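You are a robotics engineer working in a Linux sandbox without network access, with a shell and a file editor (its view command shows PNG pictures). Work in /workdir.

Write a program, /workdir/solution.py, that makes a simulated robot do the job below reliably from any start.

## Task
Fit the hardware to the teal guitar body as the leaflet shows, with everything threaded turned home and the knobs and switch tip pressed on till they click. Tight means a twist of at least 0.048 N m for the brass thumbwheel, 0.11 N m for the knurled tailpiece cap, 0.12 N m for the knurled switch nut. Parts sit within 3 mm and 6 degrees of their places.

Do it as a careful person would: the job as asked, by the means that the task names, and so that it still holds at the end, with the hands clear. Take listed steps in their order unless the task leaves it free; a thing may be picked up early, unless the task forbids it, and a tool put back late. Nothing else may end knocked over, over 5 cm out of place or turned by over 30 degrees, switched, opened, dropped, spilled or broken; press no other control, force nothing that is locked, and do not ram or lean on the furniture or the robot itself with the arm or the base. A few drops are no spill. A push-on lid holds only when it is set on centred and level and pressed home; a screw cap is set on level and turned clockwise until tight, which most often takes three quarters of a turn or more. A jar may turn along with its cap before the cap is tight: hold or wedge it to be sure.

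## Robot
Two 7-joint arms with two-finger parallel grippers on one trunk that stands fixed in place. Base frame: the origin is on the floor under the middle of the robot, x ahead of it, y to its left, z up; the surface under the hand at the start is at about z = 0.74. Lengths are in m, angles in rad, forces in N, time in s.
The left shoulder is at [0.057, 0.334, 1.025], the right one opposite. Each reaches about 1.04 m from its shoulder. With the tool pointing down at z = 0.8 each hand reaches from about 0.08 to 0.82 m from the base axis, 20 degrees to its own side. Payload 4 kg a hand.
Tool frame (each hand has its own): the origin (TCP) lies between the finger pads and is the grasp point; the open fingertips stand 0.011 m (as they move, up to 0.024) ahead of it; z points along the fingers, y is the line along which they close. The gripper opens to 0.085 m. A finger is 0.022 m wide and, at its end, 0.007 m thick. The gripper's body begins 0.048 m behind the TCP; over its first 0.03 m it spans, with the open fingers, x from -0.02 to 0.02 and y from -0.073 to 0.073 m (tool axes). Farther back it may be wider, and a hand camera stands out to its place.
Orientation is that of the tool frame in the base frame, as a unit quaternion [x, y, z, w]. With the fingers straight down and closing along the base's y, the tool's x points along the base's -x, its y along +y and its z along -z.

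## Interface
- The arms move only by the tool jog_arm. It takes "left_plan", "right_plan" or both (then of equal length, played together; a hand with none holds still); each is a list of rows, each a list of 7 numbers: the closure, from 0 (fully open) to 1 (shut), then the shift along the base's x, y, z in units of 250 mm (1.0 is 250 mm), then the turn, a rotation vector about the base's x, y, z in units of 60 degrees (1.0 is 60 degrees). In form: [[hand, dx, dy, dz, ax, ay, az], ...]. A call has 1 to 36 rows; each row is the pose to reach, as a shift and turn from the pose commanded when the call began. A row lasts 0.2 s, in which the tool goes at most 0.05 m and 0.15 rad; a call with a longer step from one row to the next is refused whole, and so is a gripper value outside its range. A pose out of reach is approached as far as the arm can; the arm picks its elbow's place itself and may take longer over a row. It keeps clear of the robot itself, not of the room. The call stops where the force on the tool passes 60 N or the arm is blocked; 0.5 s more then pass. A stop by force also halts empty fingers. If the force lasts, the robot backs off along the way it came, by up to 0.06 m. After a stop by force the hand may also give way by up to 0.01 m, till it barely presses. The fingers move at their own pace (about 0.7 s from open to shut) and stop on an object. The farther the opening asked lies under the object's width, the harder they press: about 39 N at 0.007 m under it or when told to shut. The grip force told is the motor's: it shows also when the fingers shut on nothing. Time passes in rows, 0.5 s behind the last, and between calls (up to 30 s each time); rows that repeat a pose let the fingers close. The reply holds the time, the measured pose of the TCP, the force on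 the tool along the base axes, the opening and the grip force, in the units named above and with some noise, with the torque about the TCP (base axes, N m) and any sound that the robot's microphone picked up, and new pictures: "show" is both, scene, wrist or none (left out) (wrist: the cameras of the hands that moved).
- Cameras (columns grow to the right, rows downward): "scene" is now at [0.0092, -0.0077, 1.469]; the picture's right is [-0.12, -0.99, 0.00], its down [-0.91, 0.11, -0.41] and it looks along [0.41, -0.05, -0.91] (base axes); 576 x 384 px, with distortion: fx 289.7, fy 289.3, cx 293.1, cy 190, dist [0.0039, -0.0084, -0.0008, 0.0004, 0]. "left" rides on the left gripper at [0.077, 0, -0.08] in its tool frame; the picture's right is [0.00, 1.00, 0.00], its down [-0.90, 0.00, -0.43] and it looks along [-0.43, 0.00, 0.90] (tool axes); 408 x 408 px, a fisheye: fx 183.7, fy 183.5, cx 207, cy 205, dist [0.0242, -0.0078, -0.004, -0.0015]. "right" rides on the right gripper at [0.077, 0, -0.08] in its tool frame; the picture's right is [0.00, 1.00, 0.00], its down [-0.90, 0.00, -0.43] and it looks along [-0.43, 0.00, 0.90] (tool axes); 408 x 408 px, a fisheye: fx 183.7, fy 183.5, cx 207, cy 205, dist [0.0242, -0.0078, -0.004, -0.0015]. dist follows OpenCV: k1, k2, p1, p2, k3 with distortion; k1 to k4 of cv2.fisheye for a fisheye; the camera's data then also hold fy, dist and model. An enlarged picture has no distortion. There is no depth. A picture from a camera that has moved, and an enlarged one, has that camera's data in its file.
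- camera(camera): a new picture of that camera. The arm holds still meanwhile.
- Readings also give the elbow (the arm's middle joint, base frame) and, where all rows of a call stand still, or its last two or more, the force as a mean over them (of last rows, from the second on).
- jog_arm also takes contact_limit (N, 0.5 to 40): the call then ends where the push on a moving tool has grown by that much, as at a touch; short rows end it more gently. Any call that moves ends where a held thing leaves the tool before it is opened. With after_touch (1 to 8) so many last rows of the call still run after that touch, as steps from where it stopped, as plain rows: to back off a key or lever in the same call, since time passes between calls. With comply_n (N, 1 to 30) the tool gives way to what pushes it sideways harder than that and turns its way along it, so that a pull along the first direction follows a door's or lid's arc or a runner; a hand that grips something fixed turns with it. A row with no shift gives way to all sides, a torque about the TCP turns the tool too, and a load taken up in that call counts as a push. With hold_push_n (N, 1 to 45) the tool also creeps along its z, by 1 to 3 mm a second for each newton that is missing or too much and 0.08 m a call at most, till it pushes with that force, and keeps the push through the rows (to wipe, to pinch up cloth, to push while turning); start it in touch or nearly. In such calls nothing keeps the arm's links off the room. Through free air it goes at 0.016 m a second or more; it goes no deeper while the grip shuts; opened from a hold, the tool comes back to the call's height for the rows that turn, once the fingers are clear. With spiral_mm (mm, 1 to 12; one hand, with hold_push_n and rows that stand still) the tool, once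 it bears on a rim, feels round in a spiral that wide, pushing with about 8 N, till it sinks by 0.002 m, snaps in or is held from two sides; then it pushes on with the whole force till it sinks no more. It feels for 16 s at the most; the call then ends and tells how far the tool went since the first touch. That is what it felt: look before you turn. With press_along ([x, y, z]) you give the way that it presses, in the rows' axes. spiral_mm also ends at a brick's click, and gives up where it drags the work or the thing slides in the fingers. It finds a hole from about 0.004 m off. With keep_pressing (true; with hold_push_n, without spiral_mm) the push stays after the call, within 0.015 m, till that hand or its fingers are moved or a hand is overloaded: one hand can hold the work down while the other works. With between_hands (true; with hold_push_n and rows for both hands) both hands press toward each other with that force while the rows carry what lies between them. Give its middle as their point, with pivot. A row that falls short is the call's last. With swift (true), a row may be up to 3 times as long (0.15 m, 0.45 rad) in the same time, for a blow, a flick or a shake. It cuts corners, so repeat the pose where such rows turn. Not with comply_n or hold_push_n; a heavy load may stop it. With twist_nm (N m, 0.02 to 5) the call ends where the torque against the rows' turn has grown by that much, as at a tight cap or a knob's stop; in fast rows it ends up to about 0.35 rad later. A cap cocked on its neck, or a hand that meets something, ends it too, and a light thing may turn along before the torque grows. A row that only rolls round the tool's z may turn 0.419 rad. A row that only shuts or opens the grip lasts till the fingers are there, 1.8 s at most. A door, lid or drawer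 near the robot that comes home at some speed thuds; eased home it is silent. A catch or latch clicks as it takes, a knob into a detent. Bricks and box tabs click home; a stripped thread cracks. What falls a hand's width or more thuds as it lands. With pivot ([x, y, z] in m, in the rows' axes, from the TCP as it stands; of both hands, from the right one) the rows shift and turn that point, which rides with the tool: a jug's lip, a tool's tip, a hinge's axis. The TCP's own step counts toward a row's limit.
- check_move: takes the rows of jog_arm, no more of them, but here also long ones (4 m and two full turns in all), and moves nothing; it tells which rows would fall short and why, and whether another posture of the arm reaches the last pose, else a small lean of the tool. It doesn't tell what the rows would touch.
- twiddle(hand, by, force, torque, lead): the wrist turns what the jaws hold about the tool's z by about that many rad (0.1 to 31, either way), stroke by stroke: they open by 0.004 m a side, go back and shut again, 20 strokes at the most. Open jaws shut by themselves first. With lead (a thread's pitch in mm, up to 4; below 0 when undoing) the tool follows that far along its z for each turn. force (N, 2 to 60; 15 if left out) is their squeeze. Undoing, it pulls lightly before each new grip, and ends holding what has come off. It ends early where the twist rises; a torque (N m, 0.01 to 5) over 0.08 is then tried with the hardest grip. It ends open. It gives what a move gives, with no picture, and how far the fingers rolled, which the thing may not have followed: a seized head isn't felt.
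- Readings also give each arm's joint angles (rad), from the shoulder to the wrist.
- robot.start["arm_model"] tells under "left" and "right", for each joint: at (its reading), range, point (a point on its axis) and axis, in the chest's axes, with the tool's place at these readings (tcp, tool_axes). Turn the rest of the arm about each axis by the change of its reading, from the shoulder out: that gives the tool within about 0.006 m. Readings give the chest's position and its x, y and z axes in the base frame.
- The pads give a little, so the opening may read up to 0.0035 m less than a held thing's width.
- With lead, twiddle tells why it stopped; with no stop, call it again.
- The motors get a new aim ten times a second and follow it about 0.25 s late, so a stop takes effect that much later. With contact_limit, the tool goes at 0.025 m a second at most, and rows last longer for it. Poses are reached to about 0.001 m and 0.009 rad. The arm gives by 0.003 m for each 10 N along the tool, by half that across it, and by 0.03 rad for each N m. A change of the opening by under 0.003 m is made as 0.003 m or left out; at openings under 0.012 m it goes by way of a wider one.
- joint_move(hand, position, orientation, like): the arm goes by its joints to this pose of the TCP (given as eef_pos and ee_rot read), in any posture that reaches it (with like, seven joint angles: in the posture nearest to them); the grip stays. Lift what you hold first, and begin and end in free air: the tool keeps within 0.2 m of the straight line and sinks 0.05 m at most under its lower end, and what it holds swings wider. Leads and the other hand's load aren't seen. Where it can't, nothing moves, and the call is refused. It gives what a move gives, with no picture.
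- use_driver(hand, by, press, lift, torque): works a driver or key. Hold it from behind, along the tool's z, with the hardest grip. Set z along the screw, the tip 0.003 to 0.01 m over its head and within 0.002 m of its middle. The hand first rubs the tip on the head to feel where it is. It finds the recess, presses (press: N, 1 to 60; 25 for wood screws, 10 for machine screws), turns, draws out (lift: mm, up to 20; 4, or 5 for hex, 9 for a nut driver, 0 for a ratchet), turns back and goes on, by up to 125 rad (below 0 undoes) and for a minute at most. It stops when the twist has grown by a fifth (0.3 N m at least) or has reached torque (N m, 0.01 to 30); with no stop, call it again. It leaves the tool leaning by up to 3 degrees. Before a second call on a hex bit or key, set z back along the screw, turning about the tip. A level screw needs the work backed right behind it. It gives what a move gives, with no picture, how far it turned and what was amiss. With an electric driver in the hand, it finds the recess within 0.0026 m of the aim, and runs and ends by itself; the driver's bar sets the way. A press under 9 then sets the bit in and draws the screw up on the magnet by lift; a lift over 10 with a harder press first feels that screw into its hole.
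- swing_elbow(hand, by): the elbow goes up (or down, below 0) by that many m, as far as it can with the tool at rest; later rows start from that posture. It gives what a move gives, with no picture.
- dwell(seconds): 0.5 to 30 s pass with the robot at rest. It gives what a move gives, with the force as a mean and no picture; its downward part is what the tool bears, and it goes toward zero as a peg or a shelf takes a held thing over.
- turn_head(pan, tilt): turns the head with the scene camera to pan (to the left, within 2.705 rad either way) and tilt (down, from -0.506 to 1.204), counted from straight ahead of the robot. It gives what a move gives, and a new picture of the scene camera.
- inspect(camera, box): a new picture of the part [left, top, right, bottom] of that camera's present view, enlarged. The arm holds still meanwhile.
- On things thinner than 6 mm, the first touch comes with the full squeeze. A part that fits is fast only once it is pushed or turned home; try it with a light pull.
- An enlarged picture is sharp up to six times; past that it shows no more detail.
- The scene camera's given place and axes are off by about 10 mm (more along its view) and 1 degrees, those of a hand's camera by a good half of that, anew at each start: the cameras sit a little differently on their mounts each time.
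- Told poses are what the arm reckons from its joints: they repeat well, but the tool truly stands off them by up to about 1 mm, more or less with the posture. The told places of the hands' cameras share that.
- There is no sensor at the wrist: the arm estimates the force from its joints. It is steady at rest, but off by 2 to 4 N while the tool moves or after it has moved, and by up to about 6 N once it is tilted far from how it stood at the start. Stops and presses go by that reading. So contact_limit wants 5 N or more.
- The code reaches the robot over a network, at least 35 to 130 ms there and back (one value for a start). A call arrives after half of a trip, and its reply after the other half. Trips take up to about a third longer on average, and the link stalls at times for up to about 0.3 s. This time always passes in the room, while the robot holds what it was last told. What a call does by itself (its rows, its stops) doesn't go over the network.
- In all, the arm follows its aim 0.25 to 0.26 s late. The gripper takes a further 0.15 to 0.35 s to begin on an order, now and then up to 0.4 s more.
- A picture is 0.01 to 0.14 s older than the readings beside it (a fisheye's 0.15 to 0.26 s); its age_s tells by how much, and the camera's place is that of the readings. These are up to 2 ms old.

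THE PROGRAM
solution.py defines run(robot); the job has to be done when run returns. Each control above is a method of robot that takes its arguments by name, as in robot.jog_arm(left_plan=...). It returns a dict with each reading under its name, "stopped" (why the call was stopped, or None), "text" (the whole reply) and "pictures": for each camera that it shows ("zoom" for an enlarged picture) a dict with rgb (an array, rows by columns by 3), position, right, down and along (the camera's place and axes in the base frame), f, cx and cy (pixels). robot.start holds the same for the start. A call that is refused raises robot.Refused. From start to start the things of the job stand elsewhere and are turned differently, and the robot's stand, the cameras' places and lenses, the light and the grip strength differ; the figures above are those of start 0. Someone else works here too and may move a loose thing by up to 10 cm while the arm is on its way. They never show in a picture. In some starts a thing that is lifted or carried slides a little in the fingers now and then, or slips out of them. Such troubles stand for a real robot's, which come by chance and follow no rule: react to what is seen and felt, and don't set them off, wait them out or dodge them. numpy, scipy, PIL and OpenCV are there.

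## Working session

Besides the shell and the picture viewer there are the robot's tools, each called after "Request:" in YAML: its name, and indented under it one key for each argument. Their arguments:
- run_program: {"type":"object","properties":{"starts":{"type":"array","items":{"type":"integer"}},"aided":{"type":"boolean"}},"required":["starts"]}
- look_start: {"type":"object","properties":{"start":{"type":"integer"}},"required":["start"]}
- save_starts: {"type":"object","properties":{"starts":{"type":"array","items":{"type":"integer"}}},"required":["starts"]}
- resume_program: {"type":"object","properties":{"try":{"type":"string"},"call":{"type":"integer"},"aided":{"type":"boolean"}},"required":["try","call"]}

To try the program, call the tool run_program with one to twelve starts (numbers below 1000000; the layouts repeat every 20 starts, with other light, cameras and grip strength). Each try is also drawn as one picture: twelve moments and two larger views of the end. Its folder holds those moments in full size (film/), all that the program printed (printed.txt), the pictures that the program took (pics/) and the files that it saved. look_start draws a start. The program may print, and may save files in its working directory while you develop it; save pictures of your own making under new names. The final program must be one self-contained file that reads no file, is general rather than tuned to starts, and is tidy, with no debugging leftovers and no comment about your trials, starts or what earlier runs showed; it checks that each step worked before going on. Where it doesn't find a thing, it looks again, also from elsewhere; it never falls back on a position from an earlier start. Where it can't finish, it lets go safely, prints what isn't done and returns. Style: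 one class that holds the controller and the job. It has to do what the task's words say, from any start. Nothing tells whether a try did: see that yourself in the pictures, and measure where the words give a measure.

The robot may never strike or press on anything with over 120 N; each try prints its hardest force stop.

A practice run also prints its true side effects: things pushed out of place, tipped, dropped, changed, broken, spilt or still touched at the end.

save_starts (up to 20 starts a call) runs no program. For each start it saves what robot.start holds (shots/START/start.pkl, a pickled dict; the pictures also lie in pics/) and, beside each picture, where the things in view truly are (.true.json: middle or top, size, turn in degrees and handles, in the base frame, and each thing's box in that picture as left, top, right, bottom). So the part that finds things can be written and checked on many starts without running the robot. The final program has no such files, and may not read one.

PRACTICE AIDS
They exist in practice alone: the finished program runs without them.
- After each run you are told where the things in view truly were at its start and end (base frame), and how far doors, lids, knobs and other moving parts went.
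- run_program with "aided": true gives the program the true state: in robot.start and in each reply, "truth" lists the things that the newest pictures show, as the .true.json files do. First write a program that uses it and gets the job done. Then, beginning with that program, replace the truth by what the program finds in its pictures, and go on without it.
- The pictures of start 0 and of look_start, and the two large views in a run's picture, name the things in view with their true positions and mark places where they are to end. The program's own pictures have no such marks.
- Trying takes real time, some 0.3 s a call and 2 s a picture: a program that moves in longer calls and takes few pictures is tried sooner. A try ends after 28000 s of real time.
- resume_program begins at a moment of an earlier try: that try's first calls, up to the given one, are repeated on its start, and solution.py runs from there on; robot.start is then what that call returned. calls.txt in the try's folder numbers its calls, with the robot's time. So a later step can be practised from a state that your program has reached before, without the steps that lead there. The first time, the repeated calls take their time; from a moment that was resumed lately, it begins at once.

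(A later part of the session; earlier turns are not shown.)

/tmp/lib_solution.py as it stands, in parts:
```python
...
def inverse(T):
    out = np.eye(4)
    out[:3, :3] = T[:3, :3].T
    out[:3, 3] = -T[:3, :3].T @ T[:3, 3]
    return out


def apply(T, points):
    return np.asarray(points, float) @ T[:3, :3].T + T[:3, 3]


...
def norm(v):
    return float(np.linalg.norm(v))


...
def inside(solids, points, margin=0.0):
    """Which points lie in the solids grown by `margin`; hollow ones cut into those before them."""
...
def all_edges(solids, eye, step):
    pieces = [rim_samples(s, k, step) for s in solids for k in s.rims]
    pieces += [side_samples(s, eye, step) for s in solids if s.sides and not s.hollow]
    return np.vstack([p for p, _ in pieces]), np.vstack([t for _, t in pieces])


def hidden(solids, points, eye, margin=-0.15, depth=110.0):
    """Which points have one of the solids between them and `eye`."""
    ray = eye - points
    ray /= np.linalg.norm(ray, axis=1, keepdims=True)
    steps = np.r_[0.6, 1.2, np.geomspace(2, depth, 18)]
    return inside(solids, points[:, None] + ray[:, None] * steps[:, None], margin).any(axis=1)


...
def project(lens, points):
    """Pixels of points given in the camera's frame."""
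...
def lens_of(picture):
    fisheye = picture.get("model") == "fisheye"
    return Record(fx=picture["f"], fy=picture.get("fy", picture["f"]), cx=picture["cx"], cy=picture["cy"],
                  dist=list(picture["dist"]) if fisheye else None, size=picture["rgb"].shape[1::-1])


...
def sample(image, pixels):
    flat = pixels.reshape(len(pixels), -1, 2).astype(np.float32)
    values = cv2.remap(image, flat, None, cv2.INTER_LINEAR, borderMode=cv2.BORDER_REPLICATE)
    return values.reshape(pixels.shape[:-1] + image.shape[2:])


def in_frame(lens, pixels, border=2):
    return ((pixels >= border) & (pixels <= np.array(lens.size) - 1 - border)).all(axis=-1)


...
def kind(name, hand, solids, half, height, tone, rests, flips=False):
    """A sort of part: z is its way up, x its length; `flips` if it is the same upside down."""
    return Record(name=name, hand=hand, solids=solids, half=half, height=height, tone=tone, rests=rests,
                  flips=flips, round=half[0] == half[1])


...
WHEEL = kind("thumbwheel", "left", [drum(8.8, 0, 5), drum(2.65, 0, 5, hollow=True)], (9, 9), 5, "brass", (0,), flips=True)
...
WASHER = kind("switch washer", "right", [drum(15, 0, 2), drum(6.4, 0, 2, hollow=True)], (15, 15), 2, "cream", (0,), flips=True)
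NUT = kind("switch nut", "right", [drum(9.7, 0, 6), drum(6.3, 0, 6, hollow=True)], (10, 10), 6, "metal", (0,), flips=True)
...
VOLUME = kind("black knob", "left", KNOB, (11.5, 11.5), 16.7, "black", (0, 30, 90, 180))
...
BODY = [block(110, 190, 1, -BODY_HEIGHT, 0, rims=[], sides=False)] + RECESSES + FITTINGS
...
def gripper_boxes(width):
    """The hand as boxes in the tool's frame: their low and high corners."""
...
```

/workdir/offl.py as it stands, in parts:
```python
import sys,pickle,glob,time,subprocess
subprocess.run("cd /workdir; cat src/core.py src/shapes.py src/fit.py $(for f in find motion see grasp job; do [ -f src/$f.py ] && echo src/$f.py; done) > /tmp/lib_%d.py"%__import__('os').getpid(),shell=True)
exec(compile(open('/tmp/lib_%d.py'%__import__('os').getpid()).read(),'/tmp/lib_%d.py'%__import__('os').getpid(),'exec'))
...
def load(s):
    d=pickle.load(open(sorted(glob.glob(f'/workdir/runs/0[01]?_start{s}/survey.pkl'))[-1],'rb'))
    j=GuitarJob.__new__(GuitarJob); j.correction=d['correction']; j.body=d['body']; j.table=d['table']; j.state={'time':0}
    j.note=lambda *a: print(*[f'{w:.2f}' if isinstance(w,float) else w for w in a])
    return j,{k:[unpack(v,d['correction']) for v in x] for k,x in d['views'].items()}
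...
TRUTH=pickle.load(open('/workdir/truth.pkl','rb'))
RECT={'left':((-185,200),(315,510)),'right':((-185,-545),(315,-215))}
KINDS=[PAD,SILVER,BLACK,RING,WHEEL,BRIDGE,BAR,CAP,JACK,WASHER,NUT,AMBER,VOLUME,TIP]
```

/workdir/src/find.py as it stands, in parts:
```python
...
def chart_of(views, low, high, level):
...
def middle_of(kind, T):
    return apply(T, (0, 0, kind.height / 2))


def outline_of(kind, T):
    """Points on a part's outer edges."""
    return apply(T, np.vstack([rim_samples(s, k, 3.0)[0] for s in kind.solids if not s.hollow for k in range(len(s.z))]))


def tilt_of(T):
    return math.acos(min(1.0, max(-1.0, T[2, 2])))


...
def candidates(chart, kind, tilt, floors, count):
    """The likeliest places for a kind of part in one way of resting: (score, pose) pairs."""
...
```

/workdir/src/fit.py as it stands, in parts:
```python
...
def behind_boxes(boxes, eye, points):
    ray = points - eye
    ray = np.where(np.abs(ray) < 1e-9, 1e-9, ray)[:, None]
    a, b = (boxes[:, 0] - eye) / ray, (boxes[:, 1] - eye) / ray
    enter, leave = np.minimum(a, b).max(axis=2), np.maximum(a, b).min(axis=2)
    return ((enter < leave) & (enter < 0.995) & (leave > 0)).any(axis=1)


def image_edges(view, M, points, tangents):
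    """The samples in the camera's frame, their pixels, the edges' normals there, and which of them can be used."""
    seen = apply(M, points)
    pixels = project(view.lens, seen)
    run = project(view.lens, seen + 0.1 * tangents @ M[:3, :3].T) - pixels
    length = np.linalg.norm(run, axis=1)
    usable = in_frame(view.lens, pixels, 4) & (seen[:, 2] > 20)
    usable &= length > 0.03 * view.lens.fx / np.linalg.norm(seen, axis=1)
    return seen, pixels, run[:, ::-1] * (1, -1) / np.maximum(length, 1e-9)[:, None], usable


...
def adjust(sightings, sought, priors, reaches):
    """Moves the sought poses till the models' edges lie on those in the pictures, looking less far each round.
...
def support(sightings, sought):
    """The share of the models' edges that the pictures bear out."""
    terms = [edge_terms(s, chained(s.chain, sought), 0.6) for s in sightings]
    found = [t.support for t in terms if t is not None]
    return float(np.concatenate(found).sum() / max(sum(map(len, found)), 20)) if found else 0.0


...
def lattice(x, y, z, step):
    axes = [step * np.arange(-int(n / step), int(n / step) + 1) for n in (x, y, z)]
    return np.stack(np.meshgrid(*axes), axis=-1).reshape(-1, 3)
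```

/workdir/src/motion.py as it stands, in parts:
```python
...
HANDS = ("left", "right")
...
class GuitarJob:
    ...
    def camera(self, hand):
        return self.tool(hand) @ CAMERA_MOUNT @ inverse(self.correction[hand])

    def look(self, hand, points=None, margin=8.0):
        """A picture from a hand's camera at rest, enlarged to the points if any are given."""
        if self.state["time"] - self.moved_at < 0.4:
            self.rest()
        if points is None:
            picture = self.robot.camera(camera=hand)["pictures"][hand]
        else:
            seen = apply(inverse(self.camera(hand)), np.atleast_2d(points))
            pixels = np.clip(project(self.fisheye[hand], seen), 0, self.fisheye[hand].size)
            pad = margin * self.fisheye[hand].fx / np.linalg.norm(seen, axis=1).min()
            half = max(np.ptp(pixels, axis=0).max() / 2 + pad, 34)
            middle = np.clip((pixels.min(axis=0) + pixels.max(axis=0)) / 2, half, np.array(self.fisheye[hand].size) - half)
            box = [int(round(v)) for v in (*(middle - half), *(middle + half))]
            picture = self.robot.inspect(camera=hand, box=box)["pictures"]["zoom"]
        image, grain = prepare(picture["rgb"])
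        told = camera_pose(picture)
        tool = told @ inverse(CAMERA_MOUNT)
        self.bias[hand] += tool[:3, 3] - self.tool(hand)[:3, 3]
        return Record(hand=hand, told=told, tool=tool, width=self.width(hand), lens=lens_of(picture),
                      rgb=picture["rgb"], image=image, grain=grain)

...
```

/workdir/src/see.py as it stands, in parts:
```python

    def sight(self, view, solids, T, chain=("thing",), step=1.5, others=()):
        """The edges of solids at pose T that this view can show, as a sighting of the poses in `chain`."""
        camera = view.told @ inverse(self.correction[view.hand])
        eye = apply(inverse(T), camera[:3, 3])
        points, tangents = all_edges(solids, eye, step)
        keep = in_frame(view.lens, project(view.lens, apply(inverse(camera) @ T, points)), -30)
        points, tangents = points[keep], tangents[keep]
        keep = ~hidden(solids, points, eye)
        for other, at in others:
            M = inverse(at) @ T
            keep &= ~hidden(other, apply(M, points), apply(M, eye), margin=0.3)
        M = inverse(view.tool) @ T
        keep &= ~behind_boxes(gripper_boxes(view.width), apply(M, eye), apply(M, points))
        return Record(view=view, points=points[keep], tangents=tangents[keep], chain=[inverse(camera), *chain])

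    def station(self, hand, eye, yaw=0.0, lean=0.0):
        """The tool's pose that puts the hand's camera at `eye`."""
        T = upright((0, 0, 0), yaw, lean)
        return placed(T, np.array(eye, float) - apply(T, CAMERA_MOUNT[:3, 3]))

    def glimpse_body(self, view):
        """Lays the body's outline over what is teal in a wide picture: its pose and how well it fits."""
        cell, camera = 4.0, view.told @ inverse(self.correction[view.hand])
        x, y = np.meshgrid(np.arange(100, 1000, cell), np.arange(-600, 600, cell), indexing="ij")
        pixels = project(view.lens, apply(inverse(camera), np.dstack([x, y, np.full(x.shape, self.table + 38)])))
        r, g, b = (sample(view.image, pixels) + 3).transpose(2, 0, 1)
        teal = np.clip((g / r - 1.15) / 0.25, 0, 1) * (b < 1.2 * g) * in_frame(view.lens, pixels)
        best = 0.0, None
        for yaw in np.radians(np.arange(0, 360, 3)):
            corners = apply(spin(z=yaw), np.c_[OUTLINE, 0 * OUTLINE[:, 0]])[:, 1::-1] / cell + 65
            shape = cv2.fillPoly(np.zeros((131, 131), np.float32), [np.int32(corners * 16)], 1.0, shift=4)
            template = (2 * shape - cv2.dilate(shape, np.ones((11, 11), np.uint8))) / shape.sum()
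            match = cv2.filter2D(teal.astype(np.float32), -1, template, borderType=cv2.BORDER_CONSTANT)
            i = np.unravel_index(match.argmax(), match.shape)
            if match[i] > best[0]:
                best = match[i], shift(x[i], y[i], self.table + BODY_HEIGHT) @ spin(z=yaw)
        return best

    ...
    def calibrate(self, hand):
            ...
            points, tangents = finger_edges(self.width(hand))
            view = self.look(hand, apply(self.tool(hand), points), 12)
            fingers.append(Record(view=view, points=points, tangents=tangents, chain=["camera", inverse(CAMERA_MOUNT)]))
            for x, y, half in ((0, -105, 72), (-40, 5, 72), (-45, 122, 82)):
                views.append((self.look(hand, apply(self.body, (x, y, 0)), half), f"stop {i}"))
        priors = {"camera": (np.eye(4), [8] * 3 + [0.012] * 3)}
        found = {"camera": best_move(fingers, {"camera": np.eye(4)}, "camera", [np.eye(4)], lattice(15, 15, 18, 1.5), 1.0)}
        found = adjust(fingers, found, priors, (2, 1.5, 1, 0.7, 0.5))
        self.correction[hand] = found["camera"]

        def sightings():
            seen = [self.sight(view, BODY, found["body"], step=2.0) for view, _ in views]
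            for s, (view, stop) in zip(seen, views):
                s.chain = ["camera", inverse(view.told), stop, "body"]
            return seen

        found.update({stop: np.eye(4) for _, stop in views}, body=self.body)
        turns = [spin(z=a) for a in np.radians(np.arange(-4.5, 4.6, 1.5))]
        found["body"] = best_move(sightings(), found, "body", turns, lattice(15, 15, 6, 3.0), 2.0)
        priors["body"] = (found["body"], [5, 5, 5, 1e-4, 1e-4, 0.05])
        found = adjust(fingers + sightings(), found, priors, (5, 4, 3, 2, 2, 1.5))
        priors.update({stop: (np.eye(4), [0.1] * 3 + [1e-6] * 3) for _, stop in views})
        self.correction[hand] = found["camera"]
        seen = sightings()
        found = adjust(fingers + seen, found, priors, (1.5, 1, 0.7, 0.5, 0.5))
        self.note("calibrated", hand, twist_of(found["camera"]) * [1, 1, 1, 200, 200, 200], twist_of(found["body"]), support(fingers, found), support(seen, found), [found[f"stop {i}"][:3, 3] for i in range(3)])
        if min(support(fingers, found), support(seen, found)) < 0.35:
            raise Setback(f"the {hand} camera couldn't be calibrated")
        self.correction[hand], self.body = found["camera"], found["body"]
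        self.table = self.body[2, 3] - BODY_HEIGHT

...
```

View /tmp/o1.png

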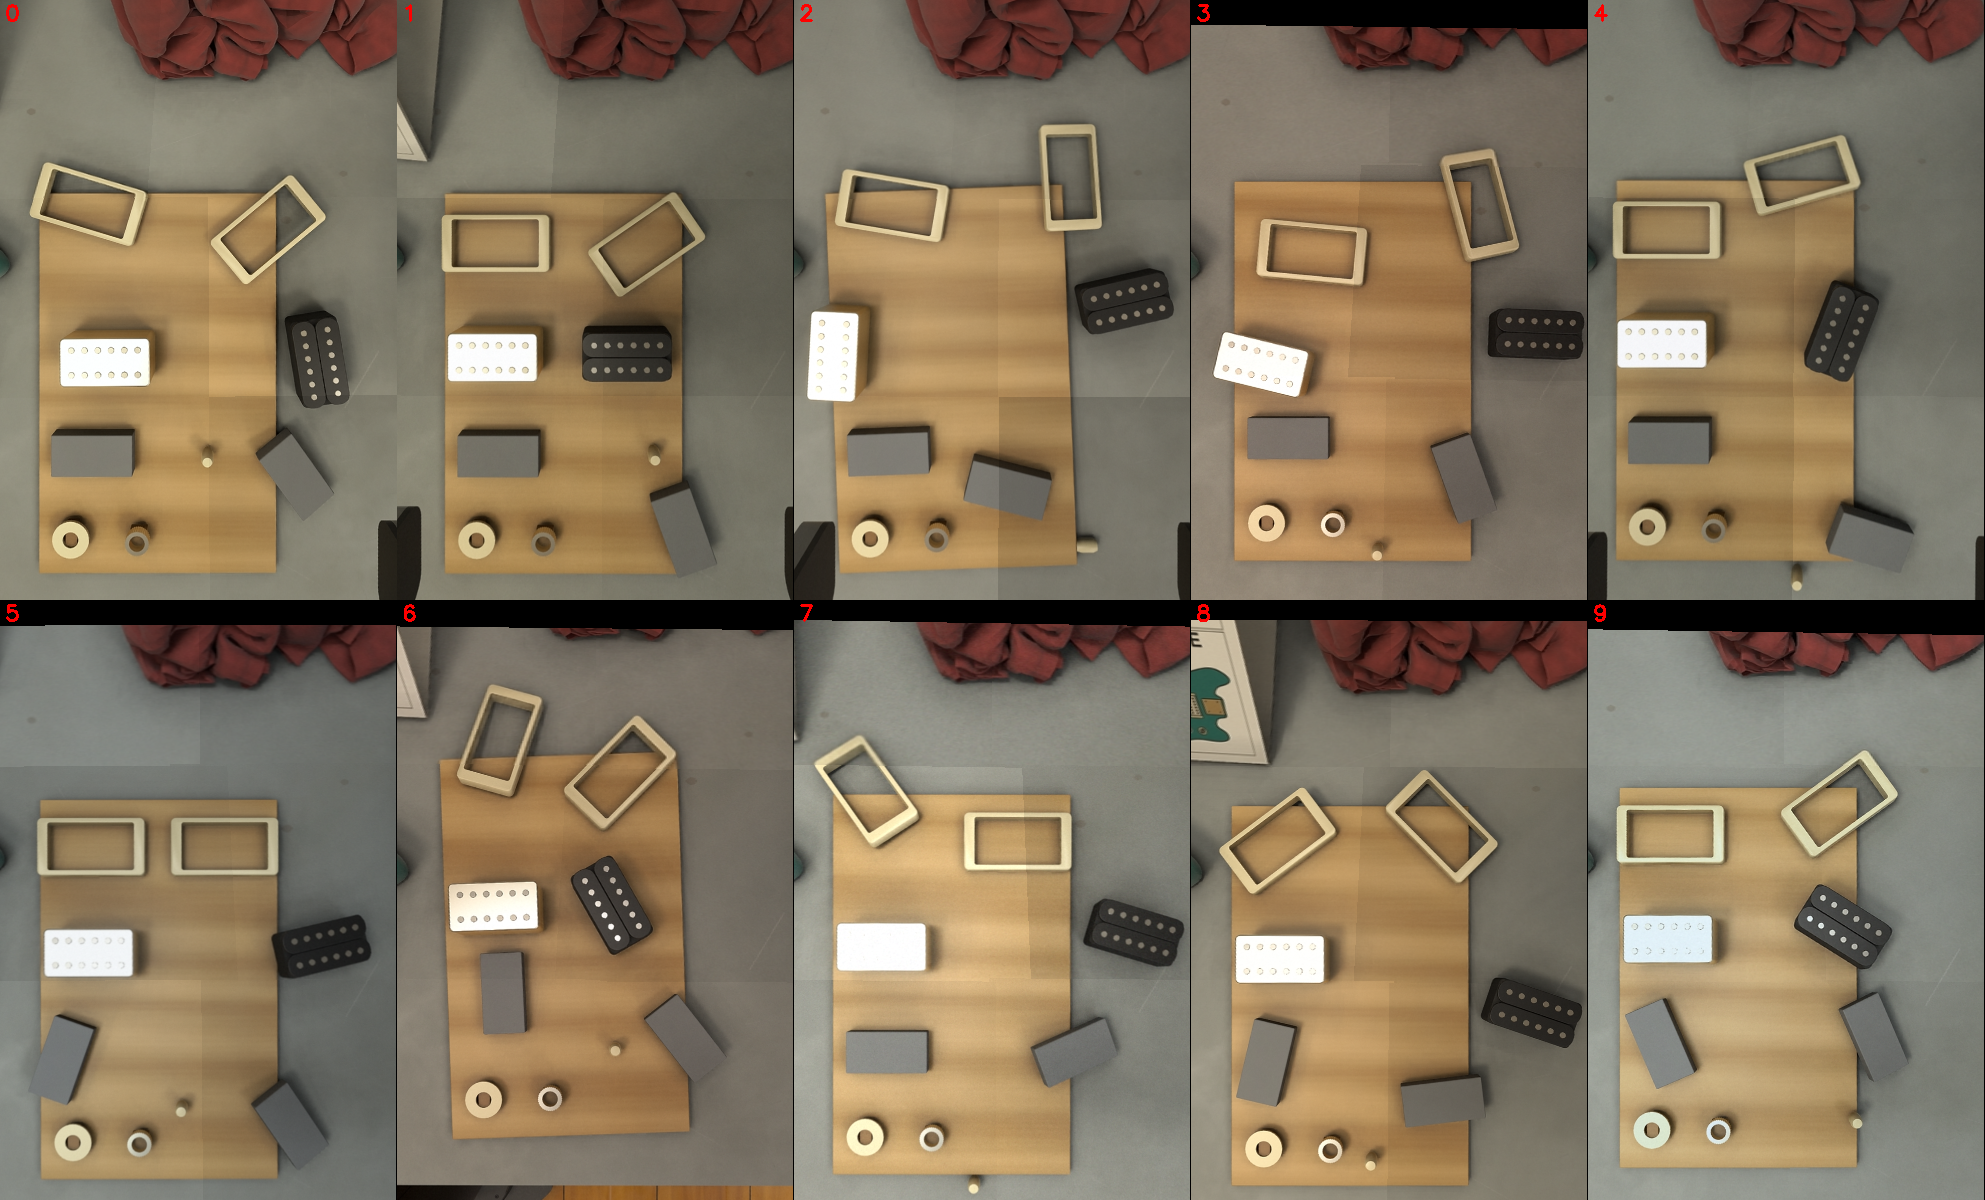

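View /tmp/o2.png

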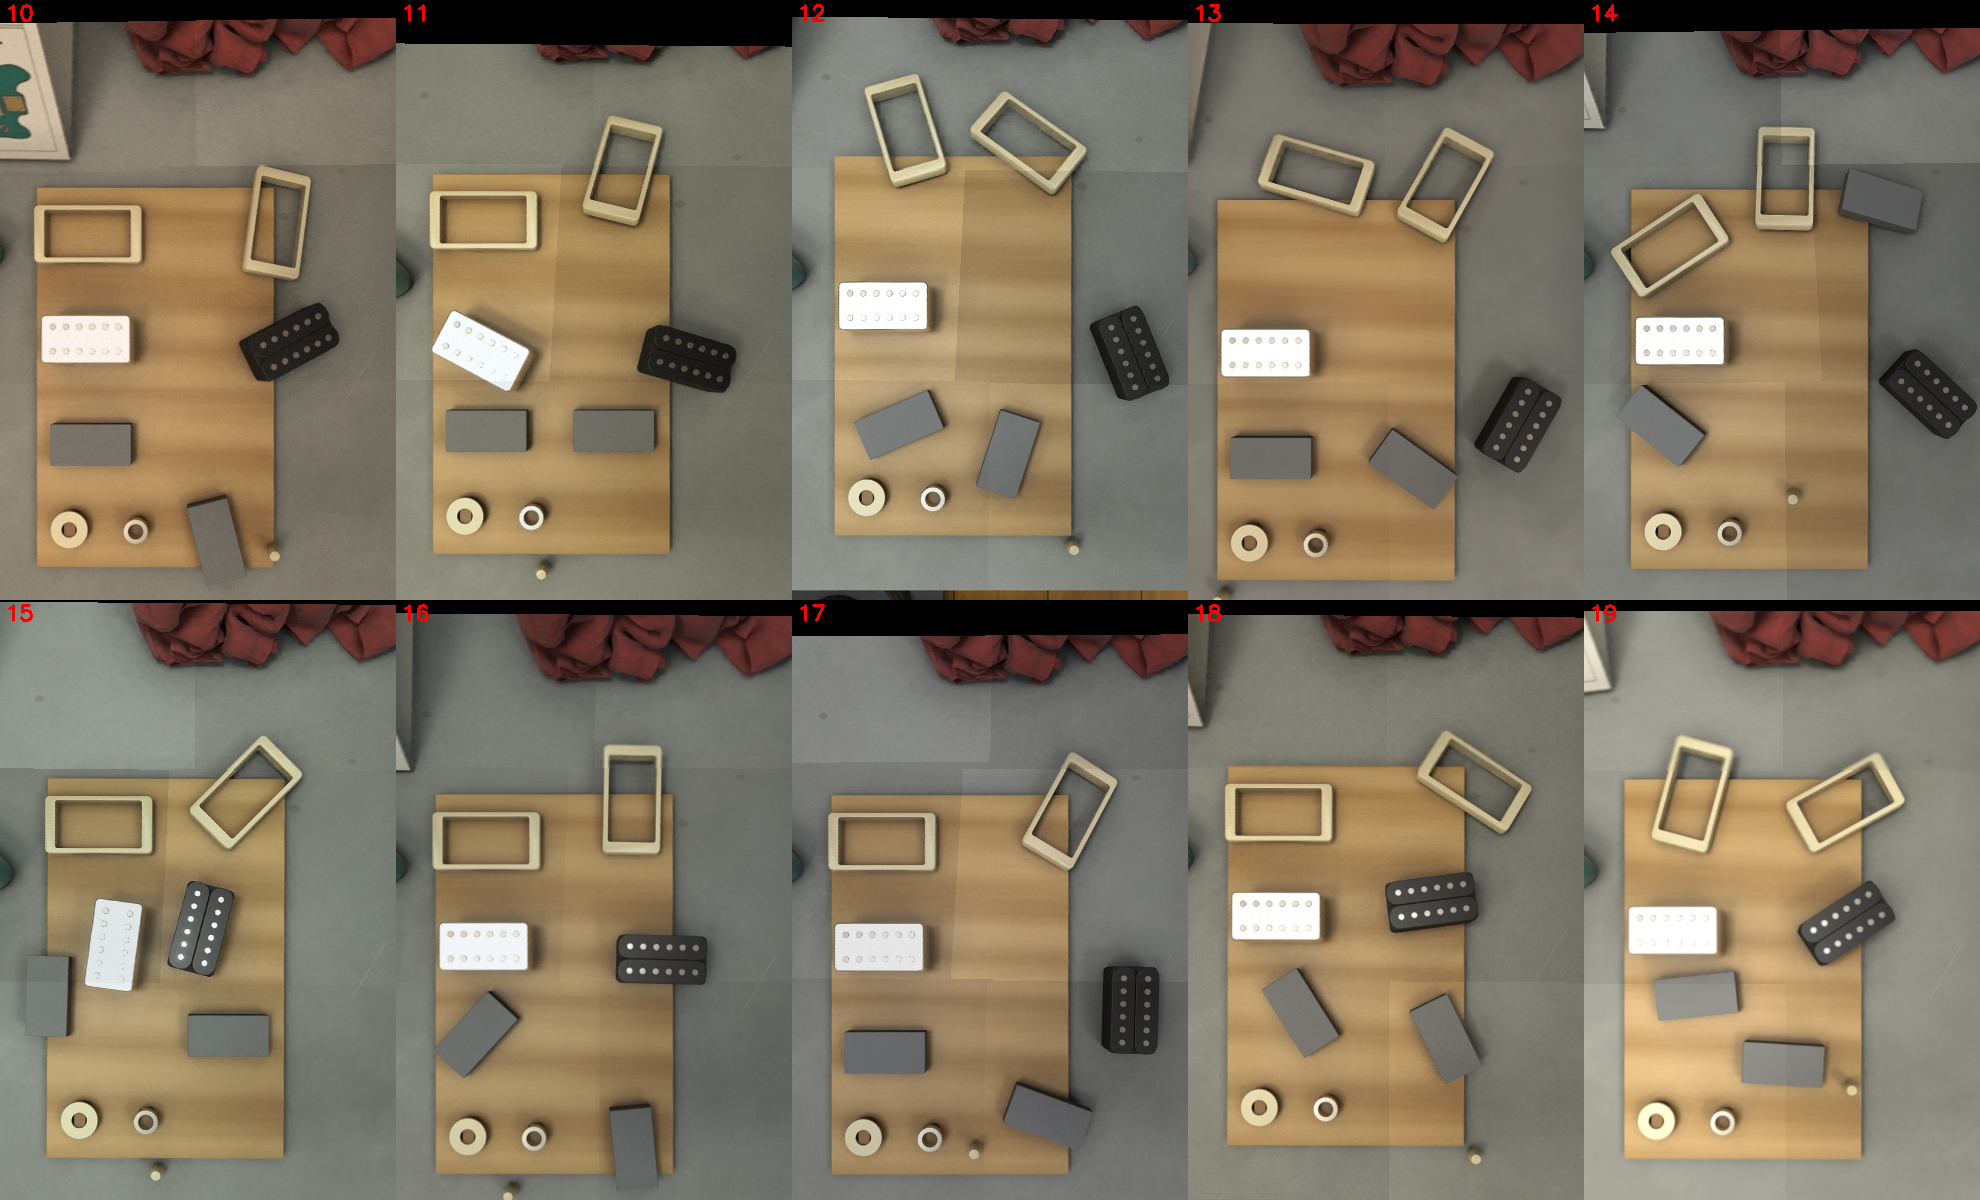

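```bash
cd /workdir && cat > /tmp/t.py <<'EOF'
exec(open('/workdir/offl.py').read())
s=int(sys.argv[1])
j,V=load(s); c=j.body[:2,3]
for h in HANDS:
    lo,hi=c+RECT[h][0],c+RECT[h][1]
    t=time.time(); ch=chart_of(V[h],lo,hi,j.table+14); print('chart',time.time()-t)
    for k in KINDS:
        if k.hand!=h: continue
        for tilt in k.rests:
            if not k.round and 0<tilt<45: continue
            t=time.time(); f=candidates(ch,k,tilt,[j.table+z for z in ((0,8,15) if k in (WHEEL,NUT,WASHER) else (0,8) if k.round else (0,4,8))],4)
            print(k.name,tilt,'%.1fs'%(time.time()-t),' '.join('%.2f%s'%(sc,middle_of(k,T).round().astype(int)) for sc,T in f))
print([(o['name'].split()[-1],[int(1000*v) for v in o['centre']]) for o in TRUTH[s]])
EOF
python3 /tmp/t.py 7
```

```text
chart 0.8563129901885986
thumbwheel 0 0.2s 0.60[531 355 757] 0.59[531 405 757] 0.43[648 331 757] 0.42[672 426 757]
saddle bridge 0 0.4s 0.48[631 426 754] 0.35[633 417 754] 0.35[630 433 750] 0.32[629 440 750]
saddle bridge 90 0.5s 0.36[630 426 751] 0.32[632 418 751] 0.32[635 432 751] 0.31[633 411 747]
tailpiece 0 0.4s 0.41[755 361 747] 0.29[632 430 747] 0.28[749 347 747] 0.28[759 370 747]
tailpiece 90 0.4s 0.37[631 425 749] 0.34[633 414 749] 0.34[630 434 749] 0.32[635 405 753]
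tailpiece cap 0 0.0s 0.48[532 355 755] 0.47[488 289 755] 0.43[532 405 755] 0.41[649 329 755]
tailpiece cap 35 0.3s 0.50[437 356 758] 0.49[447 304 758] 0.49[487 288 758] 0.47[674 426 758]
tailpiece cap 90 0.1s 0.48[638 389 756] 0.44[605 212 748] 0.38[489 289 756] 0.38[735 322 748]
tailpiece cap 180 0.0s 0.45[532 355 755] 0.41[638 389 747] 0.41[649 329 755] 0.39[532 405 755]
jack plate 0 0.1s 0.33[650 333 753] 0.32[443 357 753] 0.32[670 422 753] 0.32[454 304 753]
jack plate 25 0.2s 0.34[644 332 755] 0.32[666 422 755] 0.29[452 308 755] 0.29[443 353 755]
jack plate 71 0.2s 0.35[752 241 753] 0.30[639 420 753] 0.27[643 400 753] 0.27[636 436 753]
amber knob 0 0.0s 0.54[671 423 756] 0.53[649 331 756] 0.53[440 357 756] 0.53[451 304 756]
amber knob 30 0.1s 0.49[672 427 753] 0.49[649 334 753] 0.42[456 305 761] 0.42[445 357 761]
amber knob 90 0.1s 0.42[749 242 751] 0.41[636 394 751] 0.39[671 425 759] 0.39[652 331 759]
amber knob 180 0.0s 0.48[671 423 756] 0.44[532 355 748] 0.43[650 330 748] 0.43[441 357 756]
black knob 0 0.0s 0.54[671 423 756] 0.53[649 331 756] 0.53[440 357 756] 0.53[451 304 756]
black knob 30 0.1s 0.49[672 427 753] 0.49[649 334 753] 0.42[456 305 761] 0.42[445 357 761]
black knob 90 0.1s 0.42[749 242 751] 0.41[636 394 751] 0.39[671 425 759] 0.39[652 331 759]
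black knob 180 0.0s 0.48[671 423 756] 0.44[532 355 748] 0.43[650 330 748] 0.43[441 357 756]
chart 0.8376915454864502
foam pad 0 0.4s 0.42[ 505 -307  750] 0.38[ 681 -417  750] 0.34[ 723 -293  750] 0.31[ 506 -462  754]
silver pickup 0 0.3s 0.51[ 603 -509  754] 0.46[ 591 -307  758] 0.32[ 597 -529  754] 0.32[ 609 -490  754]
black pickup 0 0.3s 0.51[ 603 -509  754] 0.37[ 591 -308  762] 0.30[ 598 -528  754] 0.30[ 609 -490  754]
pickup ring 0 0.2s 0.48[ 679 -414  752] 0.43[ 723 -289  752] 0.28[ 503 -304  752] 0.26[ 544 -304  748]
switch washer 0 0.1s 0.68[ 436 -289  756] 0.27[ 431 -345  749] 0.21[ 620 -493  741] 0.20[ 600 -487  741]
switch nut 0 0.0s 0.53[ 436 -344  758] 0.29[ 427 -339  743] 0.24[ 435 -289  758] 0.24[ 621 -487  758]
switch tip 0 0.0s 0.50[ 393 -378  748] 0.36[ 436 -344  756] 0.30[ 434 -289  748] 0.28[ 430 -343  748]
switch tip 90 0.1s 0.37[ 713 -454  745] 0.36[ 436 -289  753] 0.36[ 434 -344  753] 0.35[ 694 -375  753]
switch tip 180 0.0s 0.42[ 393 -378  748] 0.31[ 436 -344  756] 0.29[ 434 -288  748] 0.27[ 601 -483  756]
[('body', [565, -15, 774]), ('pad', [505, -308, 754]), ('pickup', [590, -308, 762]), ('ring', [721, -290, 752]), ('pad', [505, -462, 754]), ('pickup', [602, -510, 754]), ('ring', [678, -415, 752]), ('bridge', [630, 426, 754]), ('bar', [753, 361, 749]), ('plate', [750, 237, 752]), ('washer', [435, -290, 756]), ('thumbwheel', [530, 405, 757]), ('cap', [487, 289, 755]), ('thumbwheel', [530, 355, 757]), ('knob', [439, 357, 756]), ('knob', [450, 304, 756])]
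```

```bash
cd /workdir && python3 - <<'EOF'
p='src/see.py'; s=open(p).read()
old=s[s.index("    def sight("):s.index("    def station(")]
s=s.replace(old,"").replace("self.sight(view, BODY","sight(view, BODY")
s=s.replace("""        camera = view.told @ inverse(self.correction[view.hand])
""","")
s=s.replace("cell, camera = 4.0, view.told @ inverse(self.correction[view.hand])","cell, camera = 4.0, view.camera")
s=s.replace("""        def sightings():
            seen = [""","""        def sightings():
            for view, _ in views:
                view.camera = view.told @ inverse(found["camera"])
            seen = [""")
s=s.replace("""        self.correction[hand] = found["camera"]
        seen = sightings()""","""        seen = sightings()""")
open(p,'w').write(s)
p='src/motion.py'; s=open(p).read()
s=s.replace("""        return Record(hand=hand, told=told, tool=tool, width=self.width(hand), lens=lens_of(picture),
                      rgb=picture["rgb"], image=image, grain=grain)""","""        return Record(hand=hand, told=told, tool=tool, camera=told @ inverse(self.correction[hand]),
                      width=self.width(hand), lens=lens_of(picture), rgb=picture["rgb"], image=image, grain=grain)""")
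open(p,'w').write(s)
p='src/fit.py'; s=open(p).read()
s=s.replace('''def image_edges(''','''def sight(view, solids, T, chain=("thing",), step=1.5, others=()):
    """The edges of solids at pose T that this view can show, as a sighting of the poses in `chain`."""
    eye = apply(inverse(T), view.camera[:3, 3])
    points, tangents = all_edges(solids, eye, step)
    keep = in_frame(view.lens, project(view.lens, apply(inverse(view.camera) @ T, points)), -30)
    points, tangents = points[keep], tangents[keep]
    keep = ~hidden(solids, points, eye)
    for other, at in others:
        M = inverse(at) @ T
        keep &= ~hidden(other, apply(M, points), apply(M, eye), margin=0.3)
    M = inverse(view.tool) @ T
    keep &= ~behind_boxes(gripper_boxes(view.width), apply(M, eye), apply(M, points))
    return Record(view=view, points=points[keep], tangents=tangents[keep], chain=[inverse(view.camera), *chain])


def image_edges(''')
open(p,'w').write(s)
EOF
cat >> src/find.py <<'EOF'


def showing(views, kind, T):
    """The views that show a fair share of a part."""
    points = outline_of(kind, T)
    return [v for v in views if in_frame(v.lens, project(v.lens, apply(inverse(v.camera), points))).mean() > 0.25]


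def fit_part(kind, T, views, reaches=(2.5, 2, 1.5, 1, 0.7), others=()):
    """A part's pose fitted to views from where it is roughly known, and how well they bear it out."""
    step = 1.2 if kind.round else 2.5
    priors = {"thing": (T, [4, 4, 4, 0.2, 0.2, 1e-3 if kind.round else 0.1])}
    for some in (reaches[:2], reaches[2:]):
        seen = [sight(view, kind.solids, T, step=step, others=others) for view in views]
        T = adjust(seen, {"thing": T}, priors, some)["thing"]
    return T, support(seen, {"thing": T})


def colour_of(kind, T, views):
    """A part's red, green and blue in each view."""
    step = kind.half[1] / 7
    points = lattice(*kind.half, kind.height / 2, step) + (0, 0, kind.height / 2)
    points = apply(T, points[inside(kind.solids, points, -0.7)][::3])
    colours = []
    for view in views:
        pixels = project(view.lens, apply(inverse(view.camera), points))
        if in_frame(view.lens, pixels).sum() > 3:
            colours.append(np.median(sample(view.image, pixels[in_frame(view.lens, pixels)])[:, ], axis=0))
    return np.array(colours)
EOF
cat > /tmp/t.py <<'EOF'
exec(open('/workdir/offl.py').read())
out=[]
for s in map(int,sys.argv[2:]):
  j,V=load(s); c=j.body[:2,3]; t=time.time()
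  for h in HANDS:
    lo,hi=c+RECT[h][0]-(30,0),c+RECT[h][1]
    ch=chart_of(V[h],lo,hi,j.table+14)
    for k in KINDS:
        if k.hand!=h or k is VOLUME: continue
        for tilt in k.rests:
            if not k.round and 0<tilt<45: continue
            f=candidates(ch,k,tilt,[j.table+z for z in ((0,8,15) if k in (WHEEL,NUT,WASHER) else (0,8) if k.round else (0,4,8))],9 if k.round and k.hand=='left' else 6)
            for sc,T in f:
                vs=showing(V[h],k,T)
                if not vs: continue
                T,su=fit_part(k,T,vs)
                out.append(dict(s=s,kind=k.name,tilt=tilt,sc=sc,T=T,su=su,col=colour_of(k,T,vs),mid=middle_of(k,T)))
  print(s,time.time()-t,flush=True)
pickle.dump(out,open(sys.argv[1],'wb'))
EOF
export OMP_NUM_THREADS=1 OPENBLAS_NUM_THREADS=1; (python3 /tmp/t.py /tmp/c0.pkl 0 1 2 3 4 5 6 7 8 9 & python3 /tmp/t.py /tmp/c1.pkl 10 11 12 13 14 15 16 17 18 19; wait) 2>&1 | tail -8
```

```text
16 15.613168239593506
6 17.32525658607483
17 17.445823192596436
7 14.983728408813477
18 14.99136996269226
8 14.367719650268555
9 14.321839570999146
19 14.62852430343628
```

```bash
cd /workdir && cat > /tmp/t2.py <<'EOF'
exec(open('/workdir/offl.py').read())
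C=pickle.load(open('/tmp/c0.pkl','rb'))+pickle.load(open('/tmp/c1.pkl','rb'))
names={'foam pad':'pad','silver pickup':'silver','black pickup':'black bridge','pickup ring':'ring','thumbwheel':'wheel','saddle bridge':'saddle','tailpiece':'bar','tailpiece cap':'cap','jack plate':'jack','switch washer':'washer'}
for k,n in names.items():
    good=[];bad=[]
    for s in range(20):
        cs=[c for c in C if c['s']==s and c['kind']==k]
        tr=[o for o in TRUTH[s] if n in o['name']]
        for o in tr:
            near=[c for c in cs if norm(c['mid'][:2]-1000*np.array(o['centre'][:2]))<7]
            if not near: print('MISS',s,k,o['centre']); continue
            b=max(near,key=lambda c:c['su']); e=b['mid']-1000*np.array(o['centre'])
            good.append((b['su'],b['sc'],*np.median(b['col'],0)))
            if norm(e)>3 or abs(math.degrees(tilt_of(b['T']))-o['tilt'])>5: print('  off',s,k,e,'tilt %.0f'%math.degrees(tilt_of(b['T'])),o['tilt'],[(c['tilt'],round(c['su'],2),round(c['sc'],2)) for c in near])
        bad+=[(c['su'],c['sc'],s,*c['mid'].round()) for c in cs if all(norm(c['mid'][:2]-1000*np.array(o['centre'][:2]))>10 for o in tr)]
    g=np.array(good); print(k,'su',np.percentile(g[:,0],[0,10,50]),'sc',np.percentile(g[:,1],[0,10,50]),'bad',np.sort([b[0] for b in bad])[[-1,-5,-20]],'R',np.percentile(g[:,2],[0,50,100]),'G/R',np.percentile(g[:,3]/g[:,2],[0,50,100]),'B/R',np.percentile(g[:,4]/g[:,2],[0,50,100]))
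EOF
python3 /tmp/t2.py
```

```text
  off 4 foam pad [ 2.36 -1.27  1.18] tilt 5 10 [(0, 0.55, 0.3)]
foam pad su [0.55 0.71 0.83] sc [0.3  0.37 0.42] bad [0.68 0.65 0.58] R [ 95.27 105.69 117.45] G/R [0.92 0.99 1.05] B/R [0.85 0.94 1.03]
silver pickup su [0.54 0.62 0.68] sc [0.45 0.47 0.52] bad [0.86 0.84 0.76] R [168.32 209.28 231.86] G/R [0.96 1.   1.07] B/R [0.86 0.97 1.1 ]
black pickup su [0.7  0.76 0.8 ] sc [0.39 0.44 0.51] bad [0.64 0.62 0.53] R [37.39 55.05 93.03] G/R [0.9  0.97 1.03] B/R [0.78 0.9  1.01]
  off 2 pickup ring [ 0.19 -0.78  1.18] tilt 1 8 [(0, 0.63, 0.4)]
  off 3 pickup ring [-0.01  0.52 -4.02] tilt 1 10 [(0, 0.68, 0.43)]
  off 4 pickup ring [ 1.93 -0.02  0.94] tilt 3 12 [(0, 0.66, 0.4)]
  off 6 pickup ring [ 2.17 -0.99  1.37] tilt 2 8 [(0, 0.62, 0.39)]
  off 7 pickup ring [1.87 0.97 1.48] tilt 2 9 [(0, 0.64, 0.43)]
  off 10 pickup ring [ 0.23 -1.14  1.44] tilt 1 10 [(0, 0.62, 0.47)]
  off 11 pickup ring [ 1.15 -0.72  1.58] tilt 3 9 [(0, 0.69, 0.42)]
  off 12 pickup ring [2.12 0.23 1.56] tilt 1 7 [(0, 0.66, 0.43)]
  off 12 pickup ring [ 1.61 -0.08  1.72] tilt 2 8 [(0, 0.58, 0.4)]
  off 13 pickup ring [ 1.92 -0.94  2.19] tilt 2 8 [(0, 0.67, 0.41)]
  off 13 pickup ring [ 1.81 -1.22  2.8 ] tilt 1 7 [(0, 0.66, 0.44)]
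  off 14 pickup ring [ 2.07 -0.3   1.18] tilt 3 9 [(0, 0.67, 0.39)]
  off 18 pickup ring [-0.05  0.13  1.28] tilt 3 8 [(0, 0.66, 0.43)]
pickup ring su [0.58 0.64 0.77] sc [0.39 0.4  0.45] bad [0.53 0.46 0.4 ] R [168.1  203.82 227.32] G/R [0.87 0.93 1.01] B/R [0.65 0.73 0.84]
  off 0 thumbwheel [-0.49  0.72 -0.73] tilt 5 0 [(0, 0.77, 0.56)]
  off 0 thumbwheel [-0.42  0.72 -0.56] tilt 6 0 [(0, 0.8, 0.58)]
  off 2 thumbwheel [-0.52  0.01 -0.21] tilt 7 0 [(0, 0.81, 0.62)]
  off 3 thumbwheel [ 1.1   1.05 -1.  ] tilt 7 0 [(0, 0.82, 0.61)]
  off 9 thumbwheel [-0.56  0.72 -0.35] tilt 7 0 [(0, 0.81, 0.63)]
  off 11 thumbwheel [-0.51 -0.03 -0.53] tilt 5 0 [(0, 0.83, 0.59)]
  off 14 thumbwheel [-0.24 -0.31 -0.62] tilt 5 0 [(0, 0.85, 0.65)]
  off 15 thumbwheel [-0.65  0.12 -0.58] tilt 8 0 [(0, 0.8, 0.58)]
  off 15 thumbwheel [-0.48  0.04 -0.32] tilt 8 0 [(0, 0.8, 0.61)]
thumbwheel su [0.75 0.78 0.83] sc [0.56 0.57 0.61] bad [0.57 0.52 0.49] R [168.49 213.81 248.9 ] G/R [0.75 0.92 1.02] B/R [0.34 0.5  0.96]
  off 5 saddle bridge [ 0.45 -0.17  0.18] tilt 4 11 [(0, 0.56, 0.4), (0, 0.44, 0.29), (90, 0.53, 0.31)]
saddle bridge su [0.56 0.74 0.8 ] sc [0.4  0.46 0.49] bad [0.71 0.65 0.6 ] R [101.8  158.09 187.28] G/R [0.86 0.95 1.  ] B/R [0.69 0.88 0.97]
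  off 3 tailpiece [ 1.97  0.44 -2.24] tilt 3 0 [(0, 0.77, 0.4)]
  off 5 tailpiece [ 1.46 -0.57 -1.72] tilt 8 0 [(0, 0.79, 0.42), (90, 0.56, 0.32)]
  off 6 tailpiece [ 1.76  0.72 -2.71] tilt 3 0 [(0, 0.64, 0.35), (90, 0.42, 0.29)]
  off 10 tailpiece [0.53 1.13 1.28] tilt 1 8 [(0, 0.53, 0.33)]
  off 12 tailpiece [ 0.87 -1.47 -2.94] tilt 0 0 [(0, 0.77, 0.39)]
  off 18 tailpiece [-0.73 -0.44  0.07] tilt 90 82 [(0, 0.44, 0.28), (90, 0.67, 0.35)]
tailpiece su [0.53 0.64 0.76] sc [0.33 0.34 0.4 ] bad [0.75 0.73 0.68] R [103.48 135.17 157.52] G/R [0.88 0.95 0.99] B/R [0.73 0.83 0.93]
  off 3 tailpiece cap [ 0.81  1.04 -1.56] tilt 6 0 [(0, 0.79, 0.55), (35, 0.69, 0.49), (35, 0.66, 0.43), (90, 0.51, 0.46), (180, 0.64, 0.44)]
  off 4 tailpiece cap [ 1.89 -1.06 -1.26] tilt 2 90 [(0, 0.64, 0.35), (35, 0.54, 0.38), (90, 0.6, 0.43), (180, 0.56, 0.34)]
  off 9 tailpiece cap [ 3.44 -1.05  0.54] tilt 90 90 [(90, 0.46, 0.4)]
  off 12 tailpiece cap [ 0.76 -1.73 -1.96] tilt 5 0 [(0, 0.82, 0.53), (35, 0.7, 0.46), (35, 0.64, 0.43), (90, 0.5, 0.44), (180, 0.62, 0.42)]
tailpiece cap su [0.46 0.64 0.74] sc [0.35 0.45 0.51] bad [0.75 0.7  0.65] R [ 81.33 205.03 252.03] G/R [0.88 0.99 1.02] B/R [0.71 0.97 1.03]
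  off 3 jack plate [ 2.26  1.06 -1.76] tilt 4 0 [(0, 0.51, 0.49), (25, 0.48, 0.48)]
  off 7 jack plate [1.93 4.91 1.08] tilt 72 71 [(0, 0.39, 0.18), (71, 0.47, 0.35)]
  off 8 jack plate [ 0.88 -1.74 -1.63] tilt 6 0 [(0, 0.47, 0.46), (25, 0.39, 0.46)]
  off 13 jack plate [0.2  1.46 0.2 ] tilt 6 0 [(0, 0.51, 0.49), (25, 0.47, 0.49)]
jack plate su [0.47 0.49 0.55] sc [0.32 0.34 0.4 ] bad [0.49 0.46 0.42] R [ 86.41 122.64 231.41] G/R [0.9  0.97 1.01] B/R [0.73 0.84 0.99]
switch washer su [0.83 0.83 0.84] sc [0.61 0.62 0.67] bad [0.46 0.41 0.37] R [164.05 188.86 206.74] G/R [0.87 0.94 1.04] B/R [0.67 0.74 0.91]
```

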